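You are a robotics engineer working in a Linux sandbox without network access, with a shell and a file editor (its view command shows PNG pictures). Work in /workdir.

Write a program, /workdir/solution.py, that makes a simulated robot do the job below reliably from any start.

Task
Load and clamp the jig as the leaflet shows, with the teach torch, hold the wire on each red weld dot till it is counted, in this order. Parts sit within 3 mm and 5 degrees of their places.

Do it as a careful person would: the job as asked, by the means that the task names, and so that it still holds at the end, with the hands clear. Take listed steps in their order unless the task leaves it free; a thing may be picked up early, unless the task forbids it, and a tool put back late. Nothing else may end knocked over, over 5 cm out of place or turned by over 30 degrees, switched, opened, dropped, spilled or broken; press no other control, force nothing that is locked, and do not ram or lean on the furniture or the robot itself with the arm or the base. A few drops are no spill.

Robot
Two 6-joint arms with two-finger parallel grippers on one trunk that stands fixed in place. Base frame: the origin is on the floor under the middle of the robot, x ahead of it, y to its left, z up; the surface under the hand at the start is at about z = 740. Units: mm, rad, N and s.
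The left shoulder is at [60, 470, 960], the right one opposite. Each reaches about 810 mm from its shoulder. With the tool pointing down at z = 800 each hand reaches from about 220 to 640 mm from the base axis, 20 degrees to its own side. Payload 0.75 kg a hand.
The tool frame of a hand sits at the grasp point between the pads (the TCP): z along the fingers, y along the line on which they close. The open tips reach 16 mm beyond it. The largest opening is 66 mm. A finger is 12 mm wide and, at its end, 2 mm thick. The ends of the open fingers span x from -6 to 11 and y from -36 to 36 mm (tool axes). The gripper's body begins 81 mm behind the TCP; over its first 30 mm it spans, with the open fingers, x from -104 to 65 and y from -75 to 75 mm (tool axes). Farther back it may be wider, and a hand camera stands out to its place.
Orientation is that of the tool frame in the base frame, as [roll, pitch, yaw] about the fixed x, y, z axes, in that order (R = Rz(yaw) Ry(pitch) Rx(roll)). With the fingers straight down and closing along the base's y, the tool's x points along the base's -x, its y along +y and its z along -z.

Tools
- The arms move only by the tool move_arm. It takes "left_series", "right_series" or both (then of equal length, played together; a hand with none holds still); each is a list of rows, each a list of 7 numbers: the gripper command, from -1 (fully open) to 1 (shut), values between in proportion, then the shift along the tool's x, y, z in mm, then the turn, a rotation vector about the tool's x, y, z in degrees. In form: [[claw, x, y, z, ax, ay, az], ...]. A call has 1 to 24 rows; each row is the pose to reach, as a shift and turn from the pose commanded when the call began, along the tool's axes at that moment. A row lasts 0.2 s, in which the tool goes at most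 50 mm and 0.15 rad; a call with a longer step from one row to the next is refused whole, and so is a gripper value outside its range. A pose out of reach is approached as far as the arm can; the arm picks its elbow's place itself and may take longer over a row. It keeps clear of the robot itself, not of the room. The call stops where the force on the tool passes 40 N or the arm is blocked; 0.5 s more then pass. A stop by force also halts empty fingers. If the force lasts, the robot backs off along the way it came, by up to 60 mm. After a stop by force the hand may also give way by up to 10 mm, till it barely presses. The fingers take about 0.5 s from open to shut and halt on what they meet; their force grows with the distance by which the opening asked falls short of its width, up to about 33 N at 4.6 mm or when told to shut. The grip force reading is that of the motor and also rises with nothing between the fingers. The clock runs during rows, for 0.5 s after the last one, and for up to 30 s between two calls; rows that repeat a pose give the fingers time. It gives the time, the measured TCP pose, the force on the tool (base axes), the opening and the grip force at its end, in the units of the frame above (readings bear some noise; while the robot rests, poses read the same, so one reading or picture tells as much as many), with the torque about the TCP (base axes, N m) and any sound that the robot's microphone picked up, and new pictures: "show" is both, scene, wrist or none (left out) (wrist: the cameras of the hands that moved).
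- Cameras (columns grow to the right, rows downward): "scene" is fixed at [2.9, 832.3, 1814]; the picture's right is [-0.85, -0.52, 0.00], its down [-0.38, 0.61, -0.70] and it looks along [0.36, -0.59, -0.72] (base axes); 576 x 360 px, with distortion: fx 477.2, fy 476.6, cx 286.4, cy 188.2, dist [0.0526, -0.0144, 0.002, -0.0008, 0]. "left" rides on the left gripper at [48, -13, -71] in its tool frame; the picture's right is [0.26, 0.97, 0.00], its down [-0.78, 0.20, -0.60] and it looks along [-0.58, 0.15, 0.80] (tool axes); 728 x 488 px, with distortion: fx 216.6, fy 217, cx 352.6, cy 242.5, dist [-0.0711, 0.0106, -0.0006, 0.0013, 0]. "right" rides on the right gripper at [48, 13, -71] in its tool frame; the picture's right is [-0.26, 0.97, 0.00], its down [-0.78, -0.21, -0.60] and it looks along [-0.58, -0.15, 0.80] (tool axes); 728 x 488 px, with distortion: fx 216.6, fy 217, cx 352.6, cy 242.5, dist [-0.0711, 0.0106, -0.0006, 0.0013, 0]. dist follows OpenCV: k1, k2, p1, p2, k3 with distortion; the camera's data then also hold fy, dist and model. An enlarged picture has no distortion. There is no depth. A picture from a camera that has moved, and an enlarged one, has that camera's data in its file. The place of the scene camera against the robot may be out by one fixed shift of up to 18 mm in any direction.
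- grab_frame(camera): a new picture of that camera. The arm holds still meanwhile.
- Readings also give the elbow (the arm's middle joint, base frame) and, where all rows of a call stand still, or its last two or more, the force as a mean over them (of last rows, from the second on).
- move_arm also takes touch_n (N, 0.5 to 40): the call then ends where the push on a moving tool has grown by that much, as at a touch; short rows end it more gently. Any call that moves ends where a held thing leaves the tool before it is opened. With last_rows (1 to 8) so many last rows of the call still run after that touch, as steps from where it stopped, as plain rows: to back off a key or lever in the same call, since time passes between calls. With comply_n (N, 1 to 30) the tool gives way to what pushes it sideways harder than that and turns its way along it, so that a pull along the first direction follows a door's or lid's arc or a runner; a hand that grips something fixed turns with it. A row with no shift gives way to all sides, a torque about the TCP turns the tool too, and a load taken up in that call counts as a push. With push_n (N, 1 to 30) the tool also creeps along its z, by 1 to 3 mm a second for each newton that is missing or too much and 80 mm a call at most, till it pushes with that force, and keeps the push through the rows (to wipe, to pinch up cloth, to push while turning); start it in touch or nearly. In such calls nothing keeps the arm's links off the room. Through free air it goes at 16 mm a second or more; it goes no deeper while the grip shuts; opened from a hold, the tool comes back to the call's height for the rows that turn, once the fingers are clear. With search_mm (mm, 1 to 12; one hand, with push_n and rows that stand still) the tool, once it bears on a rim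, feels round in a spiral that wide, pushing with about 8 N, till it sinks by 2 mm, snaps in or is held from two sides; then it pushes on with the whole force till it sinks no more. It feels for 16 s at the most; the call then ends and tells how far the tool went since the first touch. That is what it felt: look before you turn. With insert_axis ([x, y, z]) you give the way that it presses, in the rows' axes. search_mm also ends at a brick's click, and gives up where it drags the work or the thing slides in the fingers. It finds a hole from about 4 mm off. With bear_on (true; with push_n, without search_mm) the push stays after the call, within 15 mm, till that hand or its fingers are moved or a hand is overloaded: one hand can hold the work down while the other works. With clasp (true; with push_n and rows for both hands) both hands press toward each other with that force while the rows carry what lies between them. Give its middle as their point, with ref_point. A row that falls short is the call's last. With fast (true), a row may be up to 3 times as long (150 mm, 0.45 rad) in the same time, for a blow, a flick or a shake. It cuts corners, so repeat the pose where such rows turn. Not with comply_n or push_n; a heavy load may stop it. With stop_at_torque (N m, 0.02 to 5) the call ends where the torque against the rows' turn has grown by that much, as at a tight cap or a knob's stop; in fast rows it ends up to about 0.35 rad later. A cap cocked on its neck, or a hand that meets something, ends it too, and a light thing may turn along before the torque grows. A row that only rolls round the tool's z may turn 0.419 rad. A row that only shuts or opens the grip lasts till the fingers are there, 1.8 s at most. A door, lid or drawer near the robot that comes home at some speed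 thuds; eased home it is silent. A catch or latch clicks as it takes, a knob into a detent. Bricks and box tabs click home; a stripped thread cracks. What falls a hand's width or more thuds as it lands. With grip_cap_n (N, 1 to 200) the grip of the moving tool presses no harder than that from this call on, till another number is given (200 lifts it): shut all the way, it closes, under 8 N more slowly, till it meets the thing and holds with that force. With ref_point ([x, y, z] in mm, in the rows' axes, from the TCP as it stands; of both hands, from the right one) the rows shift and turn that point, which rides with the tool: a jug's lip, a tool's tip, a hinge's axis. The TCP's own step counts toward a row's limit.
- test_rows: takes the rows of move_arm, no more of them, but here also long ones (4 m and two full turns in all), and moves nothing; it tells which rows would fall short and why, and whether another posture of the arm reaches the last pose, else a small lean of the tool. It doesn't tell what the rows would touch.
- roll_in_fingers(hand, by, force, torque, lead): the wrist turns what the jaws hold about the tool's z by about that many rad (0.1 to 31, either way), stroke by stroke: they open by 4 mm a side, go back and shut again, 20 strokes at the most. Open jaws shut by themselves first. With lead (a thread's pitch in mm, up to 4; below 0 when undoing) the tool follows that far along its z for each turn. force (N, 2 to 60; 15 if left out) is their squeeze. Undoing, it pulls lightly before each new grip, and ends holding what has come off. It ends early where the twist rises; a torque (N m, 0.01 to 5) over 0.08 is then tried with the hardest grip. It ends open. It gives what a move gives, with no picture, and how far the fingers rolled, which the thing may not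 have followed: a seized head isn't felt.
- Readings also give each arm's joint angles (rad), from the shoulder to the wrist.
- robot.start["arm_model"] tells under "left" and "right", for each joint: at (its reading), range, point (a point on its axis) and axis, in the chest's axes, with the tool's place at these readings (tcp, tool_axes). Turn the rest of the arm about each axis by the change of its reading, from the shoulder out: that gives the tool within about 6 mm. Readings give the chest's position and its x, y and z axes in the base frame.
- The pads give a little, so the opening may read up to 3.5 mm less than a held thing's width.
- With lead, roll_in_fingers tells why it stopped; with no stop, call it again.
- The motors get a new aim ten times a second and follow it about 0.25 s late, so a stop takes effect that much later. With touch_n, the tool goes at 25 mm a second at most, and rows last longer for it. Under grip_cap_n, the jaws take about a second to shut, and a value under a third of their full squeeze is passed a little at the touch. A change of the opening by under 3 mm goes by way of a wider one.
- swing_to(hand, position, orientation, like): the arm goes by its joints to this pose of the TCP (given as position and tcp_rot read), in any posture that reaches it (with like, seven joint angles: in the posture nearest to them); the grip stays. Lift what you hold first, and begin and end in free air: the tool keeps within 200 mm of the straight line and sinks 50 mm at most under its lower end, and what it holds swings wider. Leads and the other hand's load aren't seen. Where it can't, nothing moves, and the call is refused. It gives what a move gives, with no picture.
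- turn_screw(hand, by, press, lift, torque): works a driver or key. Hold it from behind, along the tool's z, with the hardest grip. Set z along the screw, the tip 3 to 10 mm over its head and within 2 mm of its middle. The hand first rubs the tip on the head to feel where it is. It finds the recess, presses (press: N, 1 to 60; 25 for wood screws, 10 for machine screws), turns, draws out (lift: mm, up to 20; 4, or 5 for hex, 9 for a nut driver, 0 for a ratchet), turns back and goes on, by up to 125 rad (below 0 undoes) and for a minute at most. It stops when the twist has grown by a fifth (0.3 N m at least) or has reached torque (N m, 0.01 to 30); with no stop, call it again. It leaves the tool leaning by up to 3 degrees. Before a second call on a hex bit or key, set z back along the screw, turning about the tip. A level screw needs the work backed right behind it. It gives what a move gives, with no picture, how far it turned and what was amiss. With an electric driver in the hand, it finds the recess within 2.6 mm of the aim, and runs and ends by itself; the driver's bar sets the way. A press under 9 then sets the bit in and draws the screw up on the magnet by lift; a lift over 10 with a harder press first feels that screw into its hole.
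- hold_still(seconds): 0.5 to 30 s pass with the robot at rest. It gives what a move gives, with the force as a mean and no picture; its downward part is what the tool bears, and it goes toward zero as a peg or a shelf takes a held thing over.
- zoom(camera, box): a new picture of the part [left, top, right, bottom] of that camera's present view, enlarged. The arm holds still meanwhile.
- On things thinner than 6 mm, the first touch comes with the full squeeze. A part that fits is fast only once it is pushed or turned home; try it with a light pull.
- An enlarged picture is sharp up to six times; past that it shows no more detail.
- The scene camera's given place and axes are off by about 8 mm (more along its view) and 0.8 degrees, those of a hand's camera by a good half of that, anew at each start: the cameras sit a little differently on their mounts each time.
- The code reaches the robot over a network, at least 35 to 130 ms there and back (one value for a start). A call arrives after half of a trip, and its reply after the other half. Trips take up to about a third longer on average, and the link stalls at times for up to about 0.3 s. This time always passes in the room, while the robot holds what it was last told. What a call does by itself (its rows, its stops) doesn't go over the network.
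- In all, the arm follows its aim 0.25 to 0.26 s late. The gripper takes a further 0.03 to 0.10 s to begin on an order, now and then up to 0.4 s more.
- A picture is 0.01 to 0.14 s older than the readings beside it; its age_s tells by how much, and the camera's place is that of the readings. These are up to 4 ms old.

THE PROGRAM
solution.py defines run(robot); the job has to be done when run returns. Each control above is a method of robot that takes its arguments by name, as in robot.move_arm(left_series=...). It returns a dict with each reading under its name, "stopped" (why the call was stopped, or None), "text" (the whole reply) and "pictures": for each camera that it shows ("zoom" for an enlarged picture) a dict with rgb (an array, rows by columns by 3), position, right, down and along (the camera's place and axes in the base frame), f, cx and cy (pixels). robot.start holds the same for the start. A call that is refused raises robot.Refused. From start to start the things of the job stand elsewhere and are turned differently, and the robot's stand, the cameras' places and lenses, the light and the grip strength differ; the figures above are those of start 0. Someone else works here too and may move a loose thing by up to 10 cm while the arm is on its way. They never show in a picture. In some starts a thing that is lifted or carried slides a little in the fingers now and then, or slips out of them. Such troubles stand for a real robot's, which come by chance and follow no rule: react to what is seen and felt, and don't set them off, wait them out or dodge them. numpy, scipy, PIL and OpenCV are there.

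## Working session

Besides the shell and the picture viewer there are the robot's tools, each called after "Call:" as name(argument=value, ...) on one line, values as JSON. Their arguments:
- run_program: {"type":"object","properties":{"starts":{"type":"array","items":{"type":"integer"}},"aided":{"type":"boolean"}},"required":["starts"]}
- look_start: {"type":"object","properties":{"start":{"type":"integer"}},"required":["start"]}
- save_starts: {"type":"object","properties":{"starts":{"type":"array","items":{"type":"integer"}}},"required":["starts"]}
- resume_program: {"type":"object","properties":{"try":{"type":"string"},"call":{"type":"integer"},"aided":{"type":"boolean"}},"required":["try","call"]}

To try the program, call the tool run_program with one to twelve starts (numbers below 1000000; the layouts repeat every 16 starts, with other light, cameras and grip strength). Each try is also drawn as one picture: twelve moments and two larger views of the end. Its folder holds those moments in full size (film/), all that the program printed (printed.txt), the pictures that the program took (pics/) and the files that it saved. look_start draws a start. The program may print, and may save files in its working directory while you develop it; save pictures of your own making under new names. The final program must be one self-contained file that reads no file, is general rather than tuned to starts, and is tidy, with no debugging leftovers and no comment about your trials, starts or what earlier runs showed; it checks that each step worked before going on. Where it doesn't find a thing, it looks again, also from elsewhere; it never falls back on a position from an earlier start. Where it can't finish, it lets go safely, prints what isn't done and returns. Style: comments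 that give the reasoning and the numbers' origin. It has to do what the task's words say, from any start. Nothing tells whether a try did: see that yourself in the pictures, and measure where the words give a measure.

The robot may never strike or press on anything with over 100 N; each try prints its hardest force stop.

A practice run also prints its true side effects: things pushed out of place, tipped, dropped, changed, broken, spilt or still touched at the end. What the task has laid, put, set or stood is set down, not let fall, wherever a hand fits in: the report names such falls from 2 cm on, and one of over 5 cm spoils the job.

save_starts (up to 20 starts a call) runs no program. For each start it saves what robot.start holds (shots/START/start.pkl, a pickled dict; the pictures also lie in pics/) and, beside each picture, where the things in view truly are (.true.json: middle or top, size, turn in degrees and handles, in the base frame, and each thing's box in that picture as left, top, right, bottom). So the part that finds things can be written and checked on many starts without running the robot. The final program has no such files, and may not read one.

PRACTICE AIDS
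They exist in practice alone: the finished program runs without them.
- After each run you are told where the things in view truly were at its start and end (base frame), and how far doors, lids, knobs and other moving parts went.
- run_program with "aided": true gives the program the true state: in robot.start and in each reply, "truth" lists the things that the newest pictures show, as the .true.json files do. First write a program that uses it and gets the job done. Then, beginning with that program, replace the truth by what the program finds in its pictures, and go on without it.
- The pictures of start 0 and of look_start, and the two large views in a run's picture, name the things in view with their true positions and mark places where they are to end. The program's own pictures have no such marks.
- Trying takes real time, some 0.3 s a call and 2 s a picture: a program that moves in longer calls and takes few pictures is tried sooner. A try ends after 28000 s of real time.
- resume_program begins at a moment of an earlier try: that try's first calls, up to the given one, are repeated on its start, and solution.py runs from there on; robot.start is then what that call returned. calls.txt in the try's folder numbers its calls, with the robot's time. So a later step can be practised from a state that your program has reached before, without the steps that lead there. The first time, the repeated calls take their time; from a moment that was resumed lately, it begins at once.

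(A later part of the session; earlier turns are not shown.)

```bash
cd /workdir && cat src/p7_cell.py src/p8_load.py
```

```text
# ------------------------------------------------------------------ the robot at the bench

PARKED = {'left': np.array([-80.0, -15, 115, 0, 80, 0]), 'right': np.array([80.0, -15, 115, 0, 80, 0])}
FOREARM = box((-30, 30), (-35, 35), (-200, 100), spacing=25)  # in the frame of the forearm's roll


class Cell:
    """The two arms, and what is known of the things on the bench."""

    def __init__(self, robot):
        self.robot = robot
        self.arms = [Arm(robot, name) for name in SHOULDERS]
        self.levers = [Thing(LEVER, lever_pose(quadrant, LEVER_OPEN)) for quadrant in QUADRANTS]
        self.torch = Thing(TORCH, TORCH_AT_REST)
        self.leaflet = Thing(LEAFLET, shift(245, 205, TABLE))  # give or take 60 mm, till it is seen
        self.parts = []
        self.scene = View(robot.start['pictures']['scene'])

    def loose(self, *but):
        but += tuple(arm.held for arm in self.arms)
        return [solid for thing in [*self.levers, self.torch, self.leaflet, *self.parts] if thing not in but
                for solid in thing.solids]

    def obstacles(self, *but):
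        return FIXED + self.loose(*but)

    def enlarge(self, camera, view, points):
        """A new picture, from where `view` was taken, that these points fill, or with 0.25 mm a pixel."""
        pixels = view.project(points)
        finest = 0.25 * view.focal[0] / carry(inverse(view.pose), points)[:, 2].mean()
        scale = np.clip(max(finest, *np.ptp(pixels, axis=0) / view.size), 1 / 6, 0.9)
        half = view.size * scale / 2
        middle = np.clip((pixels.min(0) + pixels.max(0)) / 2, half, view.size - half)
        reply = self.robot.zoom(camera=camera, box=np.r_[middle - half, middle + half].astype(int).tolist())
        close = View(reply['pictures']['zoom'])
        close.pose, close.hand = view.pose, view.hand
        return close

    def find_jig(self):
        """Draw the arms out of the scene camera's way, and put everything into the jig's frame."""
        for arm in self.arms:
            arm.take_command()
            arm.follow(subdivide([arm.q, np.r_[arm.q[0], PARKED[arm.name][1:]], PARKED[arm.name]]))
        for _ in range(3):
            self.scene = View(self.robot.grab_frame(camera='scene')['pictures']['scene'])
            given = self.scene.pose
            for jig in jig_guesses(self.scene):
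                self.scene.pose = inverse(jig) @ given
                close = self.enlarge('scene', self.scene, box((-170, 170), (-260, 200), (TABLE, 800)).points)
                if locate_camera(close, self.loose(), sigmas(10, 10, 12, 0.8, 0.8, 0.8)):
                    self.scene.pose = close.pose
                    for arm in self.arms:
                        arm.shoulder = inverse(jig) @ arm.shoulder
                    self.leaflet.put(measure(self.scene, LEAFLET, self.leaflet.pose, [], self.leaflet.pose,
                                             sigmas(20, 30, 2, 0.3, 0.5, 4)).pose)
                    return
        raise Trouble('the scene camera does not show the jig')

    def route(self, arm, goal):
        """The lowest way over the bench that leaves 18 mm of room, else the roomiest."""
        obstacles = self.obstacles()
        body = hand_solids(arm.opening) + (moved(arm.held.kind.solids, inverse(arm.grip)) if arm.held else [])

        def room(path):
            path = np.array(path)
            return min(clearance(moved(body, pose) + [FOREARM.moved(arm.shoulder @ forearm)], obstacles)
                       for pose, forearm in zip(arm.pose_at(path), link_poses(path)[3]))

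        def climb(q, height):
            pose = arm.pose_at(q)
            rise = max(0, height - min(solid.low[2] for solid in moved(body, pose)))
            inward = unit(arm.shoulder[:2, 3] - pose[:2, 3])
            tops = [np.clip(arm.joints_for(shift(*way * rise, rise) @ pose), LOWEST, HIGHEST)
                    for way in (inward * 0.15, -pose[:2, 2], inward)]
            return max(tops, key=lambda top: min(8, room(subdivide([q, top]))))

        routes = []
        for height in (825, 865, 900, 960, 1040):  # over pins, clamps, the torch and the leaflet
            tops = [climb(arm.q, height), climb(goal, height)]
            routes.append((room(subdivide(tops, 0.7)), -height, [*tops, goal]))
            if routes[-1][0] >= 18:
                break
        gap, _, corners = max(routes)
        if gap < 3:
            raise Trouble('there is no free way for the %s arm' % arm.name)
        return corners

    def travel(self, arm, goal):
        """Go to these joint angles. Only one arm is over the bench at a time."""
        if goal is not PARKED[arm.name]:
            self.park(*[other for other in self.arms if other is not arm])
        goal = np.clip(goal, LOWEST, HIGHEST)
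        # In a stretched arm friction alone can read as 40 N and stop the call: go on more slowly.
        for pace in (1, 0.5, 0.3, 0.3):
            if arm.follow(subdivide([arm.q] + self.route(arm, goal), pace)):
                return
        raise Trouble('the %s arm is stopped on its way: %s' % (arm.name, arm.reply['stopped']))

    def park(self, *arms):
        for arm in arms:
            if abs(arm.q - PARKED[arm.name]).max() > 6:
                self.travel(arm, PARKED[arm.name])

    def look(self, arm):
        arm.send([arm.aim], show='wrist')
        view = View(arm.reply['pictures'][arm.name])
        arm.calibrate(view, self.loose())
        return view

    def look_at(self, arm, spot, distance=300, side=(0, 0)):
        """Look at a spot from above, or from as far to one side (mm per mm of height) as the arm can."""
        azimuth, lean, roll = combinations(range(0, 360, 20), range(0, 61, 12), range(0, 360, 30))
        sights = shift(*spot) @ turn('z', azimuth) @ turn('y', 180 + lean) @ turn('z', roll) @ shift(z=-distance)
        # The middle of the camera's free view, over the fingertips, is 20 degrees off the tool's z.
        tools = sights @ turn('y', 20) @ shift(*-arm.mount[:3, 3])
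        joints = arm.joints_for(tools)
        costs = strain(joints) + 6 * length(sights[:, :3, 2] + unit(np.r_[side, 1])) + length(joints - arm.q) / 200
        arm.opening = arm.opening if arm.held else 66
        for i in np.argsort(costs)[:np.isfinite(costs).sum()]:
            if hand_gap(tools[i], 66, self.obstacles()) > 15:
                self.travel(arm, joints[i])
                break
        return self.look(arm)

    def nearest_arm(self, place):
        return min(self.arms, key=lambda arm: length(arm.shoulder[:2, 3] - place[:2]))

    def close_up(self, arm, view, kind, pose):
        return self.enlarge(arm.name, view, carry(pose, kind.corners + 15 * np.sign(kind.corners)))

    def missing(self, kind):
        return sum(slot[0] is kind for slot in SLOTS) > sum(part.kind is kind for part in self.parts)

    def spot_parts(self, arm, view):
        """Add the missing parts that a picture suggests and an enlarged one bears out."""
        closes = []
        for group in ([RAIL], [PLAIN, MARKED], [PIN], [BUSH]):
            find = bar_suspects if group[0] in BARS else peg_suspects
            for ends in find(view, group[0], self.loose()) if any(map(self.missing, group)) else []:
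                kinds = list(filter(self.missing, group))
                if not kinds or not unexplained(view, ends.mean(0)[None], [s for p in self.parts for s in p.solids]):
                    continue
                around = np.concatenate([circle(8) * 40 + end for end in ends])
                closes = [close for close in closes if close.frames(around).all()] + closes
                if not (closes and closes[0].frames(around).all()):
                    closes.insert(0, self.enlarge(arm.name, view, around))
                part = identify(closes[0], kinds, ends, self.obstacles())
                self.parts += [part] if part else []

    def survey(self, near=None):
        """Look over the bench, first near a given place, till all the parts are known."""
        spots = [(0, 0), (0, 330), (0, -330), (160, -160), (-150, -150), (0, -480), (150, 200), (-150, 200), (0, 520)]
        if near is not None:
            spots = sorted([near[:2], *spots], key=lambda spot: length(near[:2] - spot))
        sides = [(0, 0), (-0.6, 0.3), (0.2, -0.6), (0.2, 0.6)]
        for (i, spot), (j, side) in sorted(itertools.product(enumerate(spots), enumerate(sides)),
                                           key=lambda way: way[0][0] + way[1][0] * (6 if near is None else 1.5)):
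            if not any(map(self.missing, BARS + PEGS)):
                return
            arm = self.nearest_arm(spot)
            self.spot_parts(arm, self.look_at(arm, (*spot, PLATE), 300 if j == 0 else 230, side))
        lost = [kind.name for kind in BARS + PEGS if self.missing(kind)]
        if lost:
            raise Trouble('no picture shows a %s' % ' or a '.join(lost))


# ------------------------------------------------------------------ loading the jig

# How far over its seat a part's lowest point is level with what it has to get into.
ENTRY = {RAIL: 14, MARKED: 25, PLAIN: 25, PIN: 37, BUSH: 24}


def examine(cell, arm, part):
    """Look at a part closely. Gives its pose, or forgets it if it is not about where it was."""
    view = cell.look(arm)
    close = cell.close_up(arm, view, part.kind, part.pose)
    fit = best_fit(close, part.kind, [part.pose], cell.obstacles(part))
    cell.parts = [other for other in cell.parts
                  if (fit.share > SURE if other is part else other.done or not is_gone(view, other, cell.obstacles(other)))]
    cell.spot_parts(arm, view)
    if part not in cell.parts:
        raise Trouble('the %s is not where it was' % part.kind.name)
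    part.put(levelled(part.kind, fit.pose))
    return fit.pose


def check_grip(cell, arm):
    """Look at the held thing. It can slide along the pads and swing between them, but little else."""
    kind, view = arm.held.kind, cell.look(arm)
    close, pads = cell.close_up(arm, view, kind, arm.load_pose), arm.pose @ shift(*FINGER_TIPS)
    fits = []
    for swing in sorted(range(-90, 91, 6), key=abs):
        pose = pads @ turn('y', swing) @ inverse(pads) @ arm.load_pose
        fits.append(measure(close, kind, pose, cell.obstacles(), pads, sigmas(2.5, 0.5, 3, 2, 2.5, 1)))
        if fits[-1].share > SURE:
            break
    fit = max(fits, key=lambda fit: fit.evidence)
    if fit.share > 0.55:
        arm.grip = inverse(fit.pose) @ arm.pose
    arm.held.put(arm.load_pose)


def roomy_opening(pose, width, obstacles):
    """The opening that leaves the fingers as much room inside as outside, up to 9 mm a side."""
    return max(width + np.arange(5, 19), key=lambda opening: min(
        (opening - width) / 2, clearance(moved(finger_pair(FINGER, opening), pose), obstacles) + 1))


def grasp(arm, pose, width, obstacles, over=25):
    """Come down round a thing from `over` mm above, and shut the fingers on it."""
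    arm.open(roomy_opening(pose, width, obstacles))
    arm.reach(shift(z=over) @ pose, 1.5)
    arm.reach(pose, 1.0)
    arm.open(0)
    # The pads give by up to 3.5 mm, and a thing held askew is wider.
    if not width - 4 < arm.gap < width * 1.35:
        raise Trouble('the fingers shut to %.0f mm instead of %.0f' % (arm.gap, width))


def rise(arm, height):
    """Straight up; the shoulder's friction swallows some of a first try."""
    top = shift(z=height) @ arm.pose
    for _ in range(3):
        arm.slide(top)
        if arm.miss(top)[1] > -5:
            return


def way_out(part, tool, width, obstacles):
    """The shortest drag after which a part can go straight up: it may lie under a clamp's handle."""
    around = [solid for solid in obstacles if solid is not BENCH_TOP]
    lying = clearance(moved(part.solids, shift(z=3)), around, 2)
    for reach, way in itertools.product((0, 8, 16, 24, 32, 45, 60, 90), circle(8)):
        drag = shift(*way * reach)
        if (all(clearance(moved(part.solids, shift(*way * reach * k / 4 + (0, 0, 3))), around) >= lying - 0.5 for k in range(1, 5))
                and all(clearance(moved(part.solids, shift(z=z) @ drag), around) > (3 if reach else -1) for z in (12, 30, 50))
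                and (not reach or hand_gap(drag @ tool, width, around) > 2)):
            return drag
    return shift()


def pick(cell, move):
    """Take a part up. False if it is seen so far from where it was that the plan has to be redone."""
    arm, part, planned = move.arm, move.part, move.part.pose
    arm.opening = 66
    cell.travel(arm, arm.joints_for(hover_over(move.source @ move.grip, cell.obstacles())))
    seen = examine(cell, arm, part)
    if distance_between(part.kind, seen, planned) > 7:
        return False
    tool = seen @ inverse(planned) @ move.source @ move.grip
    grasp(arm, tool, move.width, cell.obstacles(part))
    grip = move.grip @ inverse(tool) @ arm.pose
    arm.held, arm.grip = part, grip @ shift(y=inverse(grip)[1, 3])  # the fingers centre it
    drag = way_out(part, tool, move.width, cell.obstacles())
    if drag[:2, 3].any():
        arm.reach(shift(z=1) @ drag @ tool, 3)
    rise(arm, 45)
    return True


def hover_over(tool, obstacles):
    """A pose over a grasp from which to look, at which the wide open hand is free."""
    return next(shift(z=z) @ tool for z in range(45, 300, 10) if hand_gap(shift(z=z) @ tool, 66, obstacles) > 8)


def enter(arm, move, side):
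    """Bring a part's lowest points a centimetre into its slot."""
    kind = move.part.kind
    ends = [kind.low * (x, 0, 1) for x in ((-1, 1) if kind in BARS else [0])]
    ends, level = carry(inverse(arm.grip), ends), shift(z=ENTRY[kind] - 3 * (kind in PEGS)) @ move.target
    if kind in (MARKED, PLAIN):
        # A tube has 1 mm of play between the rails, less than the arm can aim. So one end goes in
        # first, well short of its rail, and is pushed against it; then the other end fits.
        edge = shift(side * kind.high[0], move.target[1, 3], FRAME)
        above, *steps = [edge @ shift(side * x, 0, z) @ turn('y', side * pitch) @ inverse(edge) @ level
                         for x, z, pitch in ((-4, 4, 7), (-4, -6, 7), (3, -6, 7), (3, -11, 0))]
    else:
        above, *steps = shift(z=[4, -10]) @ level
    arm.reach(above @ arm.grip, 0.8, ends)
    for step in steps:
        arm.slide(step @ arm.grip, 2.5, free=False)


def put(cell, move, side):
    """Set the held part down and let go. False, with it still in hand, if it does not get there."""
    arm, part, kind = move.arm, move.part, move.part.kind
    entry = ENTRY[kind] * move.in_jig
    cell.travel(arm, arm.joints_for(shift(z=entry + 30) @ move.target @ arm.grip))
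    for _ in range(3):
        arm.slide(shift(z=entry + 15) @ move.target @ arm.grip)
        believed = arm.load_pose
        check_grip(cell, arm)
        tool = move.target @ arm.grip
        if np.isinf(reach_cost(arm, tool[None])) or hand_gap(shift(z=3) @ tool, move.width + 3, cell.obstacles()) < -1:
            return False
        if distance_between(kind, believed, arm.load_pose) < 5:
            break
    if move.in_jig:
        enter(arm, move, side)
        check_grip(cell, arm)
        height = part.place[2] - move.target[2, 3]
        if height > entry - 5 - 3 * (kind in PEGS) or distance_between(kind, part.pose, shift(z=height) @ move.target) > 4:
            rise(arm, entry + 15 - height)
            return False
    else:
        arm.reach(shift(z=5) @ tool, 1.5)
    tool = move.target @ arm.grip
    arm.slide(shift(z=-2.5) @ tool, 4, free=False)
    arm.let_go()
    arm.open(roomy_opening(tool, move.width, cell.obstacles(part)))
    part.put(shift(z=-3 * (move.in_jig and kind in PEGS)) @ move.target)
    rise(arm, 45)
    return True


def advance(cell, part, slots):
    """Make the next carry of a part toward the first of these slots, or to a free spot if none."""
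    move = plan_move(cell.arms, part, slots, cell.obstacles(part))
    if not move:
        raise Trouble('no hand can get at the %s' % part.kind.name)
    if not (move.arm.held or pick(cell, move)):
        return
    for tries, side in enumerate((1, -1, 1, -1, 1)):
        if put(cell, move, side):
            if move.in_jig:
                examine(cell, move.arm, part)
            return
        # After three tries a new grip is the better hope, so the part goes back on the bench.
        move = plan_move(cell.arms, part, slots if tries < 2 else [], cell.obstacles())
        if not move:
            break
    raise Trouble('the %s cannot be set down' % part.kind.name)


def in_the_way(part):
    """Whether a part is where the frame is to lie, or the fingers that lay it."""
    return clearance(part.solids, [box((-70, 70), (-130, 130), (PLATE, 850), spacing=10)]) < 14


def recover(cell):
    """After a trouble: set down what is still held, open the hand and lift it clear."""
    for arm in cell.arms:
        if arm.held:
            lowered = next(shift(z=-z) for z in range(0, 400, 2) if clearance(
                moved(arm.held.kind.solids, shift(z=-z) @ arm.load_pose)
                + moved(hand_solids(arm.gap), shift(z=-z) @ arm.pose), cell.obstacles()) < 1)
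            arm.slide(lowered @ arm.pose, 4, free=False)
            arm.let_go()
        if hand_gap(arm.pose, arm.gap, cell.obstacles()) < 10:
            arm.open(max(arm.opening, arm.gap + 8 * (arm.opening == 0)))
            rise(arm, 50)


def fill(cell, kind, slot, spare):
    """Get a part of this kind into a slot. Each round does one carry, as the pictures call for."""
    near, trouble = None, 'it does not come to sit right'
    for _ in range(20):
        cell.survey(near)
        loose = sorted((part for part in cell.parts if not part.done), key=lambda part: length(part.place - slot[:3, 3]))
        part = next(part for part in loose if part.kind is kind)
        if distance_between(kind, part.pose, slot) < 2.8:  # the task allows 3 mm
            part.done = True
            part.put(slot)
            return
        blockers = [other for other in loose if other.kind is not kind and in_the_way(other)]
        part, slots = (blockers[0], []) if blockers else (part, [slot, *spare])
        try:
            advance(cell, part, slots)
        except Trouble as error:
            trouble, near = error, part.place
            print('Trying again: %s.' % error)
            recover(cell)
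            cell.parts = [other for other in cell.parts if other is not part]
    raise Trouble('a %s is not loaded: %s' % (kind.name, trouble))


def load_jig(cell):
    for k, (kind, slot) in enumerate(SLOTS):
        # The near rail's slot is a good place for the far rail to change hands.
        fill(cell, kind, slot, [pose for other, pose in SLOTS[k + 1:] if other is kind is RAIL])
```

```bash
cd /workdir && cat src/p9_clamps.py src/pa_torch.py; for f in build harness.py spy.py truth.py exp3_run.py lib.py mock.py lg ed.py; do echo "#### $f"; cat dev/$f; done
```

```text
# ------------------------------------------------------------------ shutting the clamps

def read_lever(cell, arm, view, k):
    """The angle by which a clamp is seen to be open."""
    lever, quadrant = cell.levers[k], QUADRANTS[k]
    close = cell.enlarge(arm.name, view, carry(lever_pose(quadrant, 0), box((-75, 55), (-20, 20), (-30, 75)).points))
    poses = lever_pose(quadrant, np.arange(0, LEVER_OPEN + 1, 10))
    fit = max((measure(close, LEVER, pose, cell.obstacles(lever), pose, sigmas(1, 1, 1, 0.3, 3, 0.3)) for pose in poses),
              key=lambda fit: fit.evidence)
    if fit.share < 0.6:
        raise Trouble("a clamp's handle is not seen")
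    angle = -to_step(inverse(poses[0]) @ fit.pose)[4]
    lever.put(lever_pose(quadrant, angle))
    return angle


def plan_stroke(arms, quadrant, place, start, end, obstacles):
    """The cost, arm and tool poses to turn a lever that is held at a place (x, z) of its frame.

    Handle and pad are round, so the fingers may close on them from any side, and the lever can
    swing between the pads: the hand's lean against the lever changes evenly along the stroke.
    """
    angles = np.linspace(start, end, 2 + int((start - end) / 12))
    spins, leans = np.arange(0, 360, 15), np.arange(-160, 161, 5)
    holds = shift(place[0], 0, place[1]) @ turn('z', spins)[:, None] @ hold(0, 0, leans, 4)
    tools = lever_pose(quadrant, angles) @ holds[:, :, None]
    costs = np.array([reach_cost(arm, tools) for arm in arms]) + np.sin(np.radians(spins))[:, None, None] ** 2
    first, last = combinations(*[range(len(leans))] * 2)
    ways, steps, known = np.linspace(first, last, len(angles)).T.round().astype(int), np.arange(len(angles)), set()
    while True:
        totals = costs[:, :, ways, steps].mean(-1) + abs(first - last) / 30
        a, s, w = np.unravel_index(totals.argmin(), totals.shape)
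        if np.isinf(totals[a, s, w]):
            return None
        new = {(s, lean, step) for lean, step in zip(ways[w], steps)} - known
        if not new:
            fine = np.linspace((start, leans[ways[w, 0]]), (end, leans[ways[w, -1]]), 2 + int((start - end) / 4))
            return totals[a, s, w], arms[a], (lever_pose(quadrant, fine[:, 0]) @ shift(place[0], 0, place[1])
                                              @ turn('z', spins[s]) @ hold(0, 0, fine[:, 1], 4))
        for _, lean, step in new:
            # The lever's other end is in the way too; only at the ends of the stroke do the fingers open.
            far_end = [solid for solid in LEVER.solids if solid.distance(np.array([place[0], 0, place[1]])) > 25]
            around = obstacles + moved(far_end, lever_pose(quadrant, angles[step]))
            costs[:, s, lean, step] += crowding(tools[s, lean, step], 25 if step in (0, steps[-1]) else 17, around)
        known |= new


HANDLE, PAD = [(-6, 54), (-6, 42)], (40.5, -5)


def shut_clamp(cell, k):
    lever, quadrant = cell.levers[k], QUADRANTS[k]
    arm = cell.nearest_arm(lever.place)
    for side in ((0, 0), (0, 0.5), (0, -0.5), (-0.5, 0)) * 2:
        try:
            angle = read_lever(cell, arm, cell.look_at(arm, lever.place, 240, side), k)
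            if angle < 3:
                return
            obstacles = cell.obstacles(lever)
            strokes = [plan_stroke(cell.arms, quadrant, place, angle, -3, obstacles) for place in HANDLE]
            if not any(strokes):  # an open handle may be out of reach; the lever's other end brings it up
                strokes = [plan_stroke(cell.arms, quadrant, PAD, angle, 25, obstacles)] if angle > 35 else []
            if not any(strokes):
                raise Trouble('no hand can get at a clamp')
            _, arm, tools = min(filter(None, strokes), key=lambda stroke: stroke[0])
            cell.travel(arm, arm.joints_for(hover_over(tools[0], cell.obstacles())))
            cell.look(arm)
            grasp(arm, tools[0], 17, obstacles)
            arm.follow(subdivide([arm.q, *arm.joints_for(tools)], 0.5), free=False)
            arm.open(roomy_opening(arm.pose, 17, obstacles))
            rise(arm, 70)
        except Trouble as error:
            print('Trying again: %s.' % error)
            recover(cell)
    raise Trouble('a clamp does not shut')


def shut_clamps(cell):
    """The farthest first, since a shut clamp's handle stands in the way."""
    places = [lever.place for lever in cell.levers]
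    for k in np.argsort([-length(cell.nearest_arm(place).shoulder[:3, 3] - place) for place in places]):
        shut_clamp(cell, k)


# ------------------------------------------------------------------ teaching the dots

DOTS = np.array([(x * DOT, y * 117.5, FRAME) for x, y in QUADRANTS])


def plan_torch(arm, obstacles):
    """The grip on the torch, and its pose at each dot, with the nozzle as near plumb as reach allows."""
    along, lean, flip = combinations((-10, 0, 10, 20), range(-42, 43, 7), (0, 180))
    grips = hold(along, -4, lean) @ shift(*FINGER_TIPS) @ turn('z', flip) @ shift(*-FINGER_TIPS)
    yaw, slant = combinations(range(-170, 11, 6), range(0, 41, 4))
    poses = shift(*DOTS.T)[:, None] @ turn('z', yaw) @ turn('y', slant) @ inverse(WIRE)
    awkward = np.array([[0 if clearance(moved(TORCH.solids, shift(z=8) @ pose), obstacles) > 9 else np.inf
                         for pose in row] for row in poses]) + (yaw / 120) ** 2 + (slant / 20) ** 4
    plans = []
    for grip, offset in zip(grips, along):
        tool = TORCH_AT_REST @ grip
        # The wrist must not take the long way round, which would wind the cable about the hand.
        rolls = (arm.joints_for(poses @ grip) - arm.joints_for(tool))[..., [3, 5]].sum(-1)
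        costs = reach_cost(arm, poses @ grip, 15) + awkward + np.where(abs(rolls + yaw) < 120, 0, np.inf)
        cost = reach_cost(arm, tool[None], 35)[0] + crowding(tool, 38, obstacles) + (offset / 10) ** 2
        plans.append((cost + costs.min(1).sum() / 2, grip, poses[range(len(DOTS)), costs.argmin(1)]))
    cost, grip, poses = min(plans, key=lambda plan: plan[0])
    if np.isinf(cost):
        raise Trouble('the torch cannot be brought to all dots')
    return grip, poses
#### build
#!/bin/sh
cd /workdir; if [ -z "$1" ]; then cat src/p*.py > solution.py; else cat src/p*.py dev/harness.py dev/truth.py dev/spy.py dev/$1.py > solution.py; fi
#### harness.py

# ---- development harness
import pickle, time, traceback
np.set_printoptions(suppress=True,linewidth=220,precision=2)
_LOG=open('log.txt','w'); _T0=time.time(); DUMP=[]; STATE={'truth':[], 'n':0}
def log(*a): print('[%d %d]'%(STATE['n'],time.time()-_T0),*a,file=_LOG,flush=True)
class Spy:
    def __init__(s,r):
        s._r=r; s.start=r.start; s.Refused=r.Refused; STATE['truth']=r.start.get('truth',[])
    def __getattr__(s,n):
        f=getattr(s._r,n)
        def call(**kw):
            rep=f(**kw); STATE['n']+=1
            if rep.get('truth'): STATE['truth']=rep['truth']
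            extra=[l for l in rep['text'].split('\n') if l and not l.startswith(('left_','right_','chest','time','truth'))] if n not in('zoom','grab_frame') else []
            extra=[l for l in extra if 'pics/' not in l and 'joints allow' not in l]
            if rep['stopped'] or extra: log('  !!',n,rep['stopped'],' | '.join(extra)[:400])
            return rep
        return call
def dump(tag,view=None,**kw):
    if view is not None: view=copy.copy(view); view.rgb=view.rgb.astype(np.uint8); view={k:v for k,v in view.__dict__.items() if k not in('hand','fit','gradients')}
    with open('dump.pkl','ab') as f: pickle.dump(dict(tag=tag,view=view,n=STATE['n'],truth=STATE['truth'],J=STATE.get('J'),**kw),f)
#### spy.py
# ---- logging wrappers
JOINTS=[]
def err(A,B): return np.r_[(A-B)[:3,3],to_step(A@inverse(B))[3:]]
def tp(kind,near):
    c=[p for p in true_parts(STATE['truth'],STATE['J']) if p.kind is kind] if 'J' in STATE else []
    if not c: return ''
    mid=(0,0,(kind.low[2]+kind.high[2])/2); P=min(c,key=lambda p:length(carry(p.pose,mid)-carry(near,mid))).pose
    return 'T%s %.0f/%.0f'%(carry(near,mid)-carry(P,mid),tilt(near[:3,2]),tilt(P[:3,2]))
def wrap(o,n,f):
    old=o[n] if isinstance(o,dict) else getattr(o,n); new=lambda *a,**k:f(old,*a,**k)
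    o.update({n:new}) if isinstance(o,dict) else setattr(o,n,new)
def _things(c): return [(t.kind.name,next((a.load_pose for a in c.arms if a.held is t),t.pose)) for t in c.parts+c.levers+[c.torch,c.leaflet]]
def _look(old,c,a):
    STATE['cell']=c; v=old(c,a); dump(sys._getframe(2).f_code.co_name,v,tool=a.pose,gap=a.gap,side=a.name,things=_things(c)); return v
def _enl(old,c,cam,view,pts):
    v=old(c,cam,view,pts); a=[a for a in c.arms if a.name==cam]; dump('zoom',v,side=cam,things=_things(c),**(dict(tool=a[0].pose,gap=a[0].gap) if a else {})); return v
def _cal(old,a,v,o):
    p=a.pose; f=old(a,v,o); STATE['cal']='cal(%s %.1f)'%('%.2f'%f.share if f else '-',length((a.pose-p)[:3,3])); return f
def desc(m):
    g=m.grip@shift(*FINGER_TIPS); return '%s%+.0f%s'%(m.arm.name[0],np.degrees(np.arctan2(-g[0,2],-g[2,2])),'@%.0f'%g[0,3] if m.part.kind in BARS else '')
def _plan(old,arms,part,slots,obs):
    m=old(arms,part,slots,obs); log('MOVE',part.kind.name,part.place.round(),'tilt %.0f'%tilt(part.pose[:3,2]),*((desc(m),'->',m.target[:3,3].round(),'cost %.0f'%m.cost) if m else ['NONE'])); return m
def _best(old,v,k,poses,o): STATE['fit']=old(v,k,poses,o); return STATE['fit']
def _meas(old,*a): f=old(*a); STATE.setdefault('fits',[]).append(f); return f
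def _exam(old,c,a,part):
    p=part.pose; STATE['fits']=[]
    try: return old(c,a,part)
    finally: log(' examine',STATE['cal'],'%.2f'%max(f.share for f in STATE['fits'][:2]),'moved %.1f'%distance_between(part.kind,p,part.pose),tp(part.kind,part.pose))
def _grip(old,c,a):
    p=a.load_pose; k=a.held.kind; STATE['fits']=[]; r=old(c,a); log(' grip',STATE['cal'],'%.2f/%d'%(max(f.share for f in STATE['fits']),len(STATE['fits'])),'moved %.1f'%distance_between(k,p,a.load_pose),a.load_pose[:3,3],tp(k,a.load_pose)); return r
def _send(old,a,aims,**k):
    b=a.aim,a.q
    try: return old(a,aims,**k)
    finally: JOINTS.append((a.name,STATE['n'],*b,np.array(list(aims))[-6:],a.q,a.held.kind.name if a.held else None,a.reply[a.name+'_contact_force'],a.pose))
def _reach(old,a,pose,tol,*p):
    n=STATE['n']
    try: old(a,pose,tol,*p)
    finally:
        if STATE['n']-n>8: log('  reach',STATE['n']-n,np.array(a.miss(pose,*p)),a.q.round())
def _put(old,c,m,s):
    r=old(c,m,s)
    if not r: log(' PUT FAILED')
    return r
def _spot(old,c,a,v):
    had=list(c.parts); n=STATE['n']; old(c,a,v); new=[p for p in c.parts if p not in had]
    if STATE['n']>n: log(' spot',a.name,STATE['cal'],'zooms',STATE['n']-n,*['%s%s%s'%(p.kind.name[:2],p.place[:2].round(),tp(p.kind,p.pose)) for p in new])
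def _lever(old,c,a,v,k):
    STATE['fits']=[]; r=old(c,a,v,k); log('lever',QUADRANTS[k],STATE['cal'],'%.1f'%r,'%.2f'%max(f.share for f in STATE['fits']),[t['now'] for t in STATE['truth'] if 'now' in t]); return r
import sys
for _o,_n,_f in ((Cell,'look',_look),(Cell,'enlarge',_enl),(Cell,'spot_parts',_spot),(Arm,'calibrate',_cal),(Arm,'send',_send),(Arm,'reach',_reach)): wrap(_o,_n,_f)
for _n,_f in (('plan_move',_plan),('measure',_meas),('examine',_exam),('check_grip',_grip),('put',_put),('read_lever',_lever)): wrap(globals(),_n,_f)
_print=print
def print(*a,**k): _print(*a,**k) if k else log('PRINT',*a)
def attempt(f,*a):
    try: f(*a); return True
    except Exception: log(traceback.format_exc()[-900:]); _print(traceback.format_exc()[-200:])
    finally: pickle.dump(JOINTS,open('joints.pkl','wb'))
#### truth.py
LY=90
KINDS={'long frame rail':RAIL,'marked cross tube':MARKED,'plain cross tube':PLAIN,'locating pin':PIN,'weld bush':BUSH}
def true_pose(t,J):
    k=KINDS[t['name']]; c=np.array(t['centre'],float)-(J[0],J[1],0); c[2]=np.mean(t['foot_top_z']) if t['tilt']<2 else c[2]
    if k in BARS: return shift(*c)@turn('z',t['yaw'])
    return shift(*c)@turn('z',t['yaw']+LY)@turn('y',t['tilt'])@shift(z=-(k.low[2]+k.high[2])/2)
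def true_parts(T,J): return [Thing(KINDS[t['name']],true_pose(t,J)) for t in T if t['name'] in KINDS]
#### exp3_run.py
def _aided(old,c,a,v):
    had=list(c.parts); T=true_parts(STATE['truth'],STATE['J']); old(c,a,v); new=[p for p in c.parts if p not in had]; c.parts=had
    mid=lambda p:carry(p.pose,(0,0,(p.kind.low[2]+p.kind.high[2])/2)); same=lambda p,t,d:p.kind is t.kind and length(mid(p)-mid(t))<d
    for t in T:
        if not c.missing(t.kind) or any(same(p,t,16) for p in c.parts): continue
        ok=[p for p in new if same(p,t,7)]
        if ok: c.parts.append(ok[0])
        elif t.pose[2,2]>.99 and length(t.place-v.eye)<360: c.parts.append(t); log('  AIDED',t.kind.name,t.place)
def torch_test(c):
    L,a=c.arms; grip,poses=plan_torch(a,c.obstacles(c.torch)); log('torch',grip[:3],[(heading(p[:3,0]).round(),tilt((p@WIRE)[:3,2]).round()) for p in poses])
    tt=lambda:[(np.array(t['handles'][0])-STATE['J']*(1,1,0),t['yaw'],t['tilt'],t['foot_top_z']) for t in STATE['truth'] if 'torch' in t['name']]
    a.opening=66; c.travel(a,a.joints_for(hover_over(TORCH_AT_REST@grip,c.obstacles()))); v=c.look(a)
    f=measure(v,TORCH,TORCH_AT_REST,c.obstacles(c.torch),TORCH_AT_REST,sigmas(3,3,3,1,1,1)); log(' seen',STATE['cal'],f.share,f.count,f.step,tt())
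    grasp(a,TORCH_AT_REST@grip,28,c.obstacles(c.torch)); a.held=c.torch; g=inverse(TORCH_AT_REST)@a.pose; a.grip=g@shift(y=inverse(g)[1,3]); log(' gap',a.gap,a.reply['right_grasp_force']); rise(a,35); check_grip(c,a); log(tt())
    def unit_(): c.enlarge('scene',c.scene,TEACH_UNIT.points); 
    unit_()
    for i in (1,3,0,2):
        pose=poses[i]; c.travel(a,a.joints_for(shift(z=30)@pose@a.grip)); check_grip(c,a); log('DOT',i,err(a.load_pose,pose),tt())
        for z in (15,8,4,1,-2):
            a.reach(shift(z=z)@pose@a.grip,1,[carry(inverse(a.grip),WIRE[:3,3])]); r=c.robot.hold_still(seconds=1.5)
            w=c.enlarge('scene',c.scene,carry(a.load_pose,TORCH.points[TORCH.points[:,0]<-40])); f=measure(w,TORCH,a.load_pose,c.obstacles(),a.load_pose,sigmas(2,2,2,1,2,1))
            log(' z',z,'belief',(a.load_pose@WIRE)[:3,3]-DOTS[i],'scene',(f.pose@WIRE)[:3,3]-DOTS[i],'%.2f'%f.share,a.load_pose[:3,3],tt(),a.reply['right_contact_force'],{k:x for k,x in r.items() if not k.startswith(('left','right','chest','text','truth','pict','time','stopped'))})
        unit_(); c.look(a); rise(a,25)
    c.travel(a,a.joints_for(shift(z=35)@TORCH_AT_REST@a.grip)); check_grip(c,a); log(tt()); T=TORCH_AT_REST@a.grip; a.reach(shift(z=20)@T,1.5); a.slide(shift(z=-2)@T,4,False); a.let_go(); a.open(45); rise(a,45); c.look(a); log(tt())
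def run(robot):
    robot=Spy(robot); J=[t['centre'] for t in STATE['truth'] if t['name']=='small weld jig']
    if J: STATE['J']=np.array(J[0]); wrap(Cell,'spot_parts',_aided)
    mode=STATE.get('mode') or ('CT' if J[0][1] in (110,) or J[0][:2]==[530,-90] else 'LCT')
    c=Cell(robot); attempt(c.find_jig)
    for a in c.arms: attempt(c.look_at,a,(0,0,PLATE))
    attempt(c.survey)
    if 'L' in mode and not attempt(load_jig,c): attempt(recover,c)
    if 'C' in mode: attempt(shut_clamps,c)
    if 'T' in mode: attempt(torch_test,c)
    attempt(c.park,*c.arms)
#### lib.py
import glob,pickle,json,sys,time,os
for _f in sorted(glob.glob('/workdir/src/p*.py')): exec(compile(open(_f).read(),_f,'exec'))
np.set_printoptions(suppress=True,linewidth=200,precision=2)
sys.path.insert(0,'/workdir')
from sheet import sheet
def load(f):
    d=json.load(open(f[:-4]+'.json')); d['rgb']=cv2.imread(f)[...,::-1]; return View(d)
def draw(view,items,box=None,k=1):
    im=np.ascontiguousarray(view.rgb[...,::-1].astype(np.uint8))
    if box is None: box=(0,0,*view.size)
    im=cv2.resize(im[box[1]:box[3],box[0]:box[2]],None,fx=k,fy=k,interpolation=cv2.INTER_CUBIC)
    for pts,col in items:
        for u in (view.project(pts)-box[:2]+.5)*k:
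            if 0<=u[0]<im.shape[1] and 0<=u[1]<im.shape[0]: im[int(u[1]),int(u[0])]=col
    return im
exec(open('/workdir/dev/truth.py').read())
def dumps(d):
    out=[]
    with open(f'/workdir/runs/{d}/dump.pkl','rb') as f:
        while True:
            try: x=pickle.load(f)
            except Exception: break
            if x['view']:
                v=View.__new__(View); v.gradients={}; v.__dict__.update(x['view']); v.rgb=v.rgb.astype(np.float32); v.hand=moved(finger_pair(FINGER,x['gap'])+HAND_BODY[:1],x['tool']) if 'tool' in x else []; x['view']=v
            out.append(x)
    return out
KN={k.name:k for k in (RAIL,PLAIN,MARKED,PIN,BUSH,LEVER,TORCH,LEAFLET)}
def show(d,box=None,k=1):
    v=d['view']; th=[Thing(KN[n],p) for n,p in d['things']]; so=FIXED+sum([t.solids for t in th],[]); items=[]
    if d.get('kind'): t=Thing(KN[d['kind']],d['pose']); so=so+t.solids; items.append((v.contour(carry_outline(t.pose,t.kind.outline),so)[:,0],(255,0,255)))
    items.append((v.contour(JIG_OUTLINE,so)[:,0],(0,255,0)))
    for t in th: items.append((v.contour(carry_outline(t.pose,t.kind.outline),so)[:,0],(255,255,0)))
    im=draw(v,[i for i in items if len(i[0])],box,k); cv2.putText(im,'%d %s'%(d['n'],d['tag']),(3,im.shape[0]-5),0,.5,(0,255,255)); return im
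def plotj(C,Q,f='/workdir/v/a.png',sc=(45,18,45,45,45,45),W=1300):
    im=np.full((780,W,3),255,np.uint8)
    for k in range(6):
        for A,col in((C,(200,0,0)),(Q,(0,0,200))):
            y=65+130*k-(A[:,k]-np.median(Q[:,k]))*sc[k]
            pts=np.c_[np.arange(len(y))*(W-10)/len(y)+5,y].astype(np.int32); cv2.polylines(im,[pts],False,col,1)
            for p in pts: cv2.circle(im,tuple(map(int,p)),2,col,-1)
    cv2.imwrite(f,im)
def index(run):
    """light index of a dump: entries without pixels, with file offsets"""
    p=f'/workdir/runs/{run}/index.pkl'
    if os.path.exists(p): return pickle.load(open(p,'rb'))
    out=[]
    with open(f'/workdir/runs/{run}/dump.pkl','rb') as f:
        while True:
            o=f.tell()
            try: x=pickle.load(f)
            except Exception: break
            x['off']=o; x['run']=run; x['i']=len(out)
            if x['view']: x['view']={k:v for k,v in x['view'].items() if k!='rgb'}
            out.append(x)
    pickle.dump(out,open(p,'wb')); return out
def get(e,pixels=True):
    x=dict(e)
    if pixels:
        with open(f'/workdir/runs/{e["run"]}/dump.pkl','rb') as f: f.seek(e['off']); x['view']=pickle.load(f)['view']
    v=View.__new__(View); v.gradients={}; v.__dict__.update(x['view'])
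    if pixels: v.rgb=v.rgb.astype(np.float32)
    v.hand=moved(finger_pair(FINGER,x['gap'])+HAND_BODY[:1],x['tool']) if 'tool' in x else []; x['view']=v; return x
def at(run,n): return get(min(index(run),key=lambda e:abs(e['n']-n)))
def tr(run,a,b):
    with np.printoptions(precision=1):
        for nm,n,aim0,q0,aims,q,held,F,pose in pickle.load(open(f'/workdir/runs/{run}/joints.pkl','rb')):
            if a<=n<=b: print(' '.join(str((n,nm[0],'aim',str(aims[-1]),'q-aim',str(q-aims[-1]),'F',str(np.array(F).round()),'tip',str(carry(pose,FINGER_TIPS)))).replace("'",'').replace(',','').split())[1:-1])
#### mock.py
# crude kinematic mock, only to catch python errors. usage: mock.py layout mode [slip call numbers]
import sys,os; sys.path.insert(0,'/workdir/dev')
import lib as M, numpy as np, pickle, cv2
from lib import shift,turn,inverse,carry,Thing,length,Rotation
from t3 import world
class Mock:
    class Refused(Exception): pass
    def __init__(s,lay,slips=()):
        arms,s.parts,s.oth=world(lay); s.st=pickle.load(open(f'/workdir/shots/{lay}/start.pkl','rb')); s.J=M.SHOULDERS['left']@inverse(arms[0].shoulder); s.Ji=inverse(s.J)
        s.T={a.name:a.reading.copy() for a in arms}; s.gap={n:66. for n in s.T}; s.held={}; s.n=0; s.slips=slips; s.rng=np.random.default_rng(lay); s.carried=0; s.t=0
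        s.mount={n:inverse(s.T[n])@M.View(s.st['pictures'][n]).pose for n in s.T}; s.start=s.rep(['left','right','scene'])
    def rep(s,cams=(),stopped=None):
        r=dict(stopped=stopped,text='',time=s.t,pictures={c:s.pic(c) for c in cams})
        for n,T in s.T.items(): r.update({n+'_position':T[:3,3].tolist(),n+'_tcp_rot':Rotation.from_matrix(T[:3,:3]).as_euler('xyz').tolist(),n+'_opening':s.gap[n],n+'_joint angles':[0]*7,n+'_contact_force':[0,0,0],n+'_grasp_force':0})
        return r
    def pic(s,c,b=None):
        p=dict(s.st['pictures'][c]); P=M.View(p).pose if c=='scene' else s.T[c]@s.mount[c]
        p.update(position=P[:3,3],right=P[:3,0],down=P[:3,1],along=P[:3,2],dist=np.zeros(5)); h,w=p['rgb'].shape[:2]
        if b: k=w/(b[2]-b[0]); p.update(f=p['f']*k,fy=p['fy']*k,cx=(p['cx']-b[0])*k,cy=(p['cy']-b[1])*k)
        v=M.View(p); v.pose=s.Ji@P; u=np.stack(np.meshgrid(np.arange(w),np.arange(h)),-1); R=(np.dstack([(u-v.middle)/v.focal,np.ones((h,w))])@v.pose[:3,:3].T).astype(np.float32)
        Z=np.full((h,w),1e9,np.float32); im=np.full((h,w,3),70.,np.float32)
        col={M.BRASS:(200,150,30),M.DARK:(62,62,66),M.BLUE:(50,110,230),M.RED:(210,30,30),M.SLATE:(80,100,125)}
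        it=[(x,None,(190,150,100) if x is M.BENCH_TOP else (80,100,125) if x in M.FIXED[-3:] else None) for x in M.FIXED]+[(x,t,None) for t in s.parts+s.oth for x in t.solids]
        if c!='scene': it+=[(x,None,(25,25,25)) for x in M.moved(M.finger_pair(M.FINGER,s.gap[c])+M.finger_pair(M.FINGER_END,s.gap[c]),s.Ji@s.T[c])]
        for x,t,k in it:
            front=carry(inverse(v.pose),x.points)[:,2]>5
            if not front.any(): continue
            px=v.project(x.points); lo,hi=(np.clip(px.min(0)-8,0,v.size).astype(int),np.clip(px.max(0)+9,0,v.size).astype(int)) if front.all() else ((0,0),v.size)
            sl=np.s_[lo[1]:hi[1],lo[0]:hi[0]]; r=R[sl]
            if not r.size: continue
            rate=r@x.planes[:,:3].T.astype(np.float32)+1e-9; cr=-(x.planes@np.r_[v.eye,1]).astype(np.float32)/rate; en=np.where(rate<0,cr,-1e9); t0=en.max(-1); hit=(t0<np.where(rate>0,cr,1e9).min(-1))&(t0>0)&(t0<Z[sl])
            nz=x.planes[en.argmax(-1)[hit],2][:,None]; k=k or (col.get(tuple(x.outline[0,4])) if len(x.outline) else None)
            C=np.array(k)*(.55+.45*np.maximum(nz,0)**3) if k else np.array((110,88,65))+np.array((100,122,145))*np.maximum(nz,0)**3
            if t and t.kind in M.BARS+(M.BUSH,):
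                L=carry(inverse(t.pose),v.eye+r[hit]*t0[hit,None]); X,Y,Zz=abs(L[:,0]),L[:,1],L[:,2]
                C[(np.hypot(X-82*(t.kind is M.RAIL),Y)<{M.RAIL:6.3,M.BUSH:3.8}.get(t.kind,5.3))&(abs(Zz)>11.9)]=35
                if t.kind is M.MARKED: C[(Zz>12.4)&((np.hypot(X-40.5,Y)<3.5)|(abs(X-33)<1)&(abs(Y)<9))]=(210,30,30)
            im[sl][hit]=C; Z[sl][hit]=t0[hit]
        p['rgb']=np.clip(cv2.GaussianBlur(im,(0,0),.7)+s.rng.normal(0,1.5,(h,w,1)),0,255).astype(np.uint8); return p
    def drop(s,n):
        t,_=s.held.pop(n)
        if t.kind in(M.LEVER,M.TORCH): return
        near=[p for k,p in M.SLOTS if k is t.kind and M.distance_between(k,t.pose,p)<9]; t.put(near[0] if near else M.rested(t.kind,M.levelled(t.kind,t.pose))); return t
    def move_arm(s,show=None,**kw):
        n='left' if 'left_series' in kw else 'right'; rows=np.array(kw[n+'_series']); assert 1<=len(rows)<=24 and abs(rows[:,0]).max()<=1; s.t+=len(rows)*.2+.5
        P=[np.eye(4)]+[M.to_pose(r[1:]) for r in rows]
        for a,b in zip(P,P[1:]): d=M.to_step(inverse(a)@b); assert length(d[:3])<=50 and length(d[3:])<=8.59,d
        s.T[n]=s.T[n]@P[-1]; T=s.Ji@s.T[n]; o=33*(1-rows[-1,0]); stop=None
        if n in s.held:
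            t,g=s.held[n]
            if t.kind is M.LEVER: q=M.QUADRANTS[s.oth.index(t)]; t.put(min(M.lever_pose(q,np.arange(101)),key=lambda L:length(carry(L,g)-carry(T,(3.5,0,12)))))
            else: t.put(T@g)
            s.carried+=len(rows)>12
            if o>0: s.drop(n)
            elif len(rows)>12 and s.carried in s.slips and t in s.parts: t.put(t.pose@turn('x',90)); s.drop(n); stop='the held thing left the tool'
        elif o==0 and s.gap[n]>0:
            c=carry(T,(3.5,0,12)); t,x=min(((t,x) for t in s.parts+s.oth for x in t.solids),key=lambda p:p[1].distance(c))
            if x.distance(c)<1: s.held[n]=(t,carry(inverse(t.pose),c) if t.kind is M.LEVER else inverse(T)@t.pose); s.gap[n]=17 if t.kind is M.LEVER else (x.distance(c+np.outer(np.arange(-33,33,.5),T[:3,1]))<0).sum()/2
        if n not in s.held: s.gap[n]=o
        return s.rep([n] if show else [],stop)
    def swing_to(s,**kw): return s.rep()
    def hold_still(s,seconds): s.t+=seconds; return s.rep()
    def grab_frame(s,camera): return s.rep([camera])
    def zoom(s,camera,box): r=s.rep(); r['pictures']['zoom']=s.pic(camera,box); return r
if __name__=='__main__':
    d='/tmp/mock'+sys.argv[1]; os.makedirs(d,exist_ok=True); os.chdir(d); os.system('rm -f dump.pkl')
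    r=Mock(int(sys.argv[1]),[int(x) for x in sys.argv[3:]]); G={'__name__':'sol'}; exec(compile(open('/workdir/solution.py').read(),'/workdir/solution.py','exec'),G)
    if 'L' not in sys.argv[2] and 'E' not in sys.argv[2]: r.parts=[Thing(k,p) for k,p in M.SLOTS]
    if 'STATE' in G: G['STATE']['mode']=sys.argv[2]
    G['run'](r); print('end',[min(round(M.distance_between(k,t.pose,p)) for t in r.parts if t.kind is k) for k,p in M.SLOTS],round(r.t))
#### lg
#!/usr/bin/env python3
import re,sys
t=open((sys.argv[1] if '/' in sys.argv[1] else '/workdir/runs/'+sys.argv[1])+'/log.txt').read()
t=re.sub(r'np\.\w+\(([^)]*)\)',r'\1',t)
t=re.sub(r'\[[-\d. ]+\]',lambda m:'['+' '.join(('%.1f'%float(x)).replace('-0.0','0').replace('.0','').replace('0.','.') if abs(float(x))<.95 else ('%.1f'%float(x)).replace('.0','') for x in m.group()[1:-1].split())+']',t); t=re.sub(r' +',' ',t); t=re.sub(r'^\[(\d+) \d+\]',r'\1',t,flags=re.M)
print("\n".join(l for l in t.split("\n") if not re.search(r"None (left|right) joints allow[^|]*$|None stops so far[^|]*$",l)))
#### ed.py
def sub(f,a,b,n=1):
    p='/workdir/src/'+f if '/' not in f else f; t=open(p).read(); assert t.count(a)>=1,('missing',f,a[:60]); assert n==0 or t.count(a)==n,('count',t.count(a),a[:60]); open(p,'w').write(t.replace(a,b))
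def between(f,a,b,new):
    p='/workdir/src/'+f if '/' not in f else f; t=open(p).read(); i=t.index(a); j=t.index(b,i) if b else len(t); open(p,'w').write(t[:i]+new+t[j:])
```

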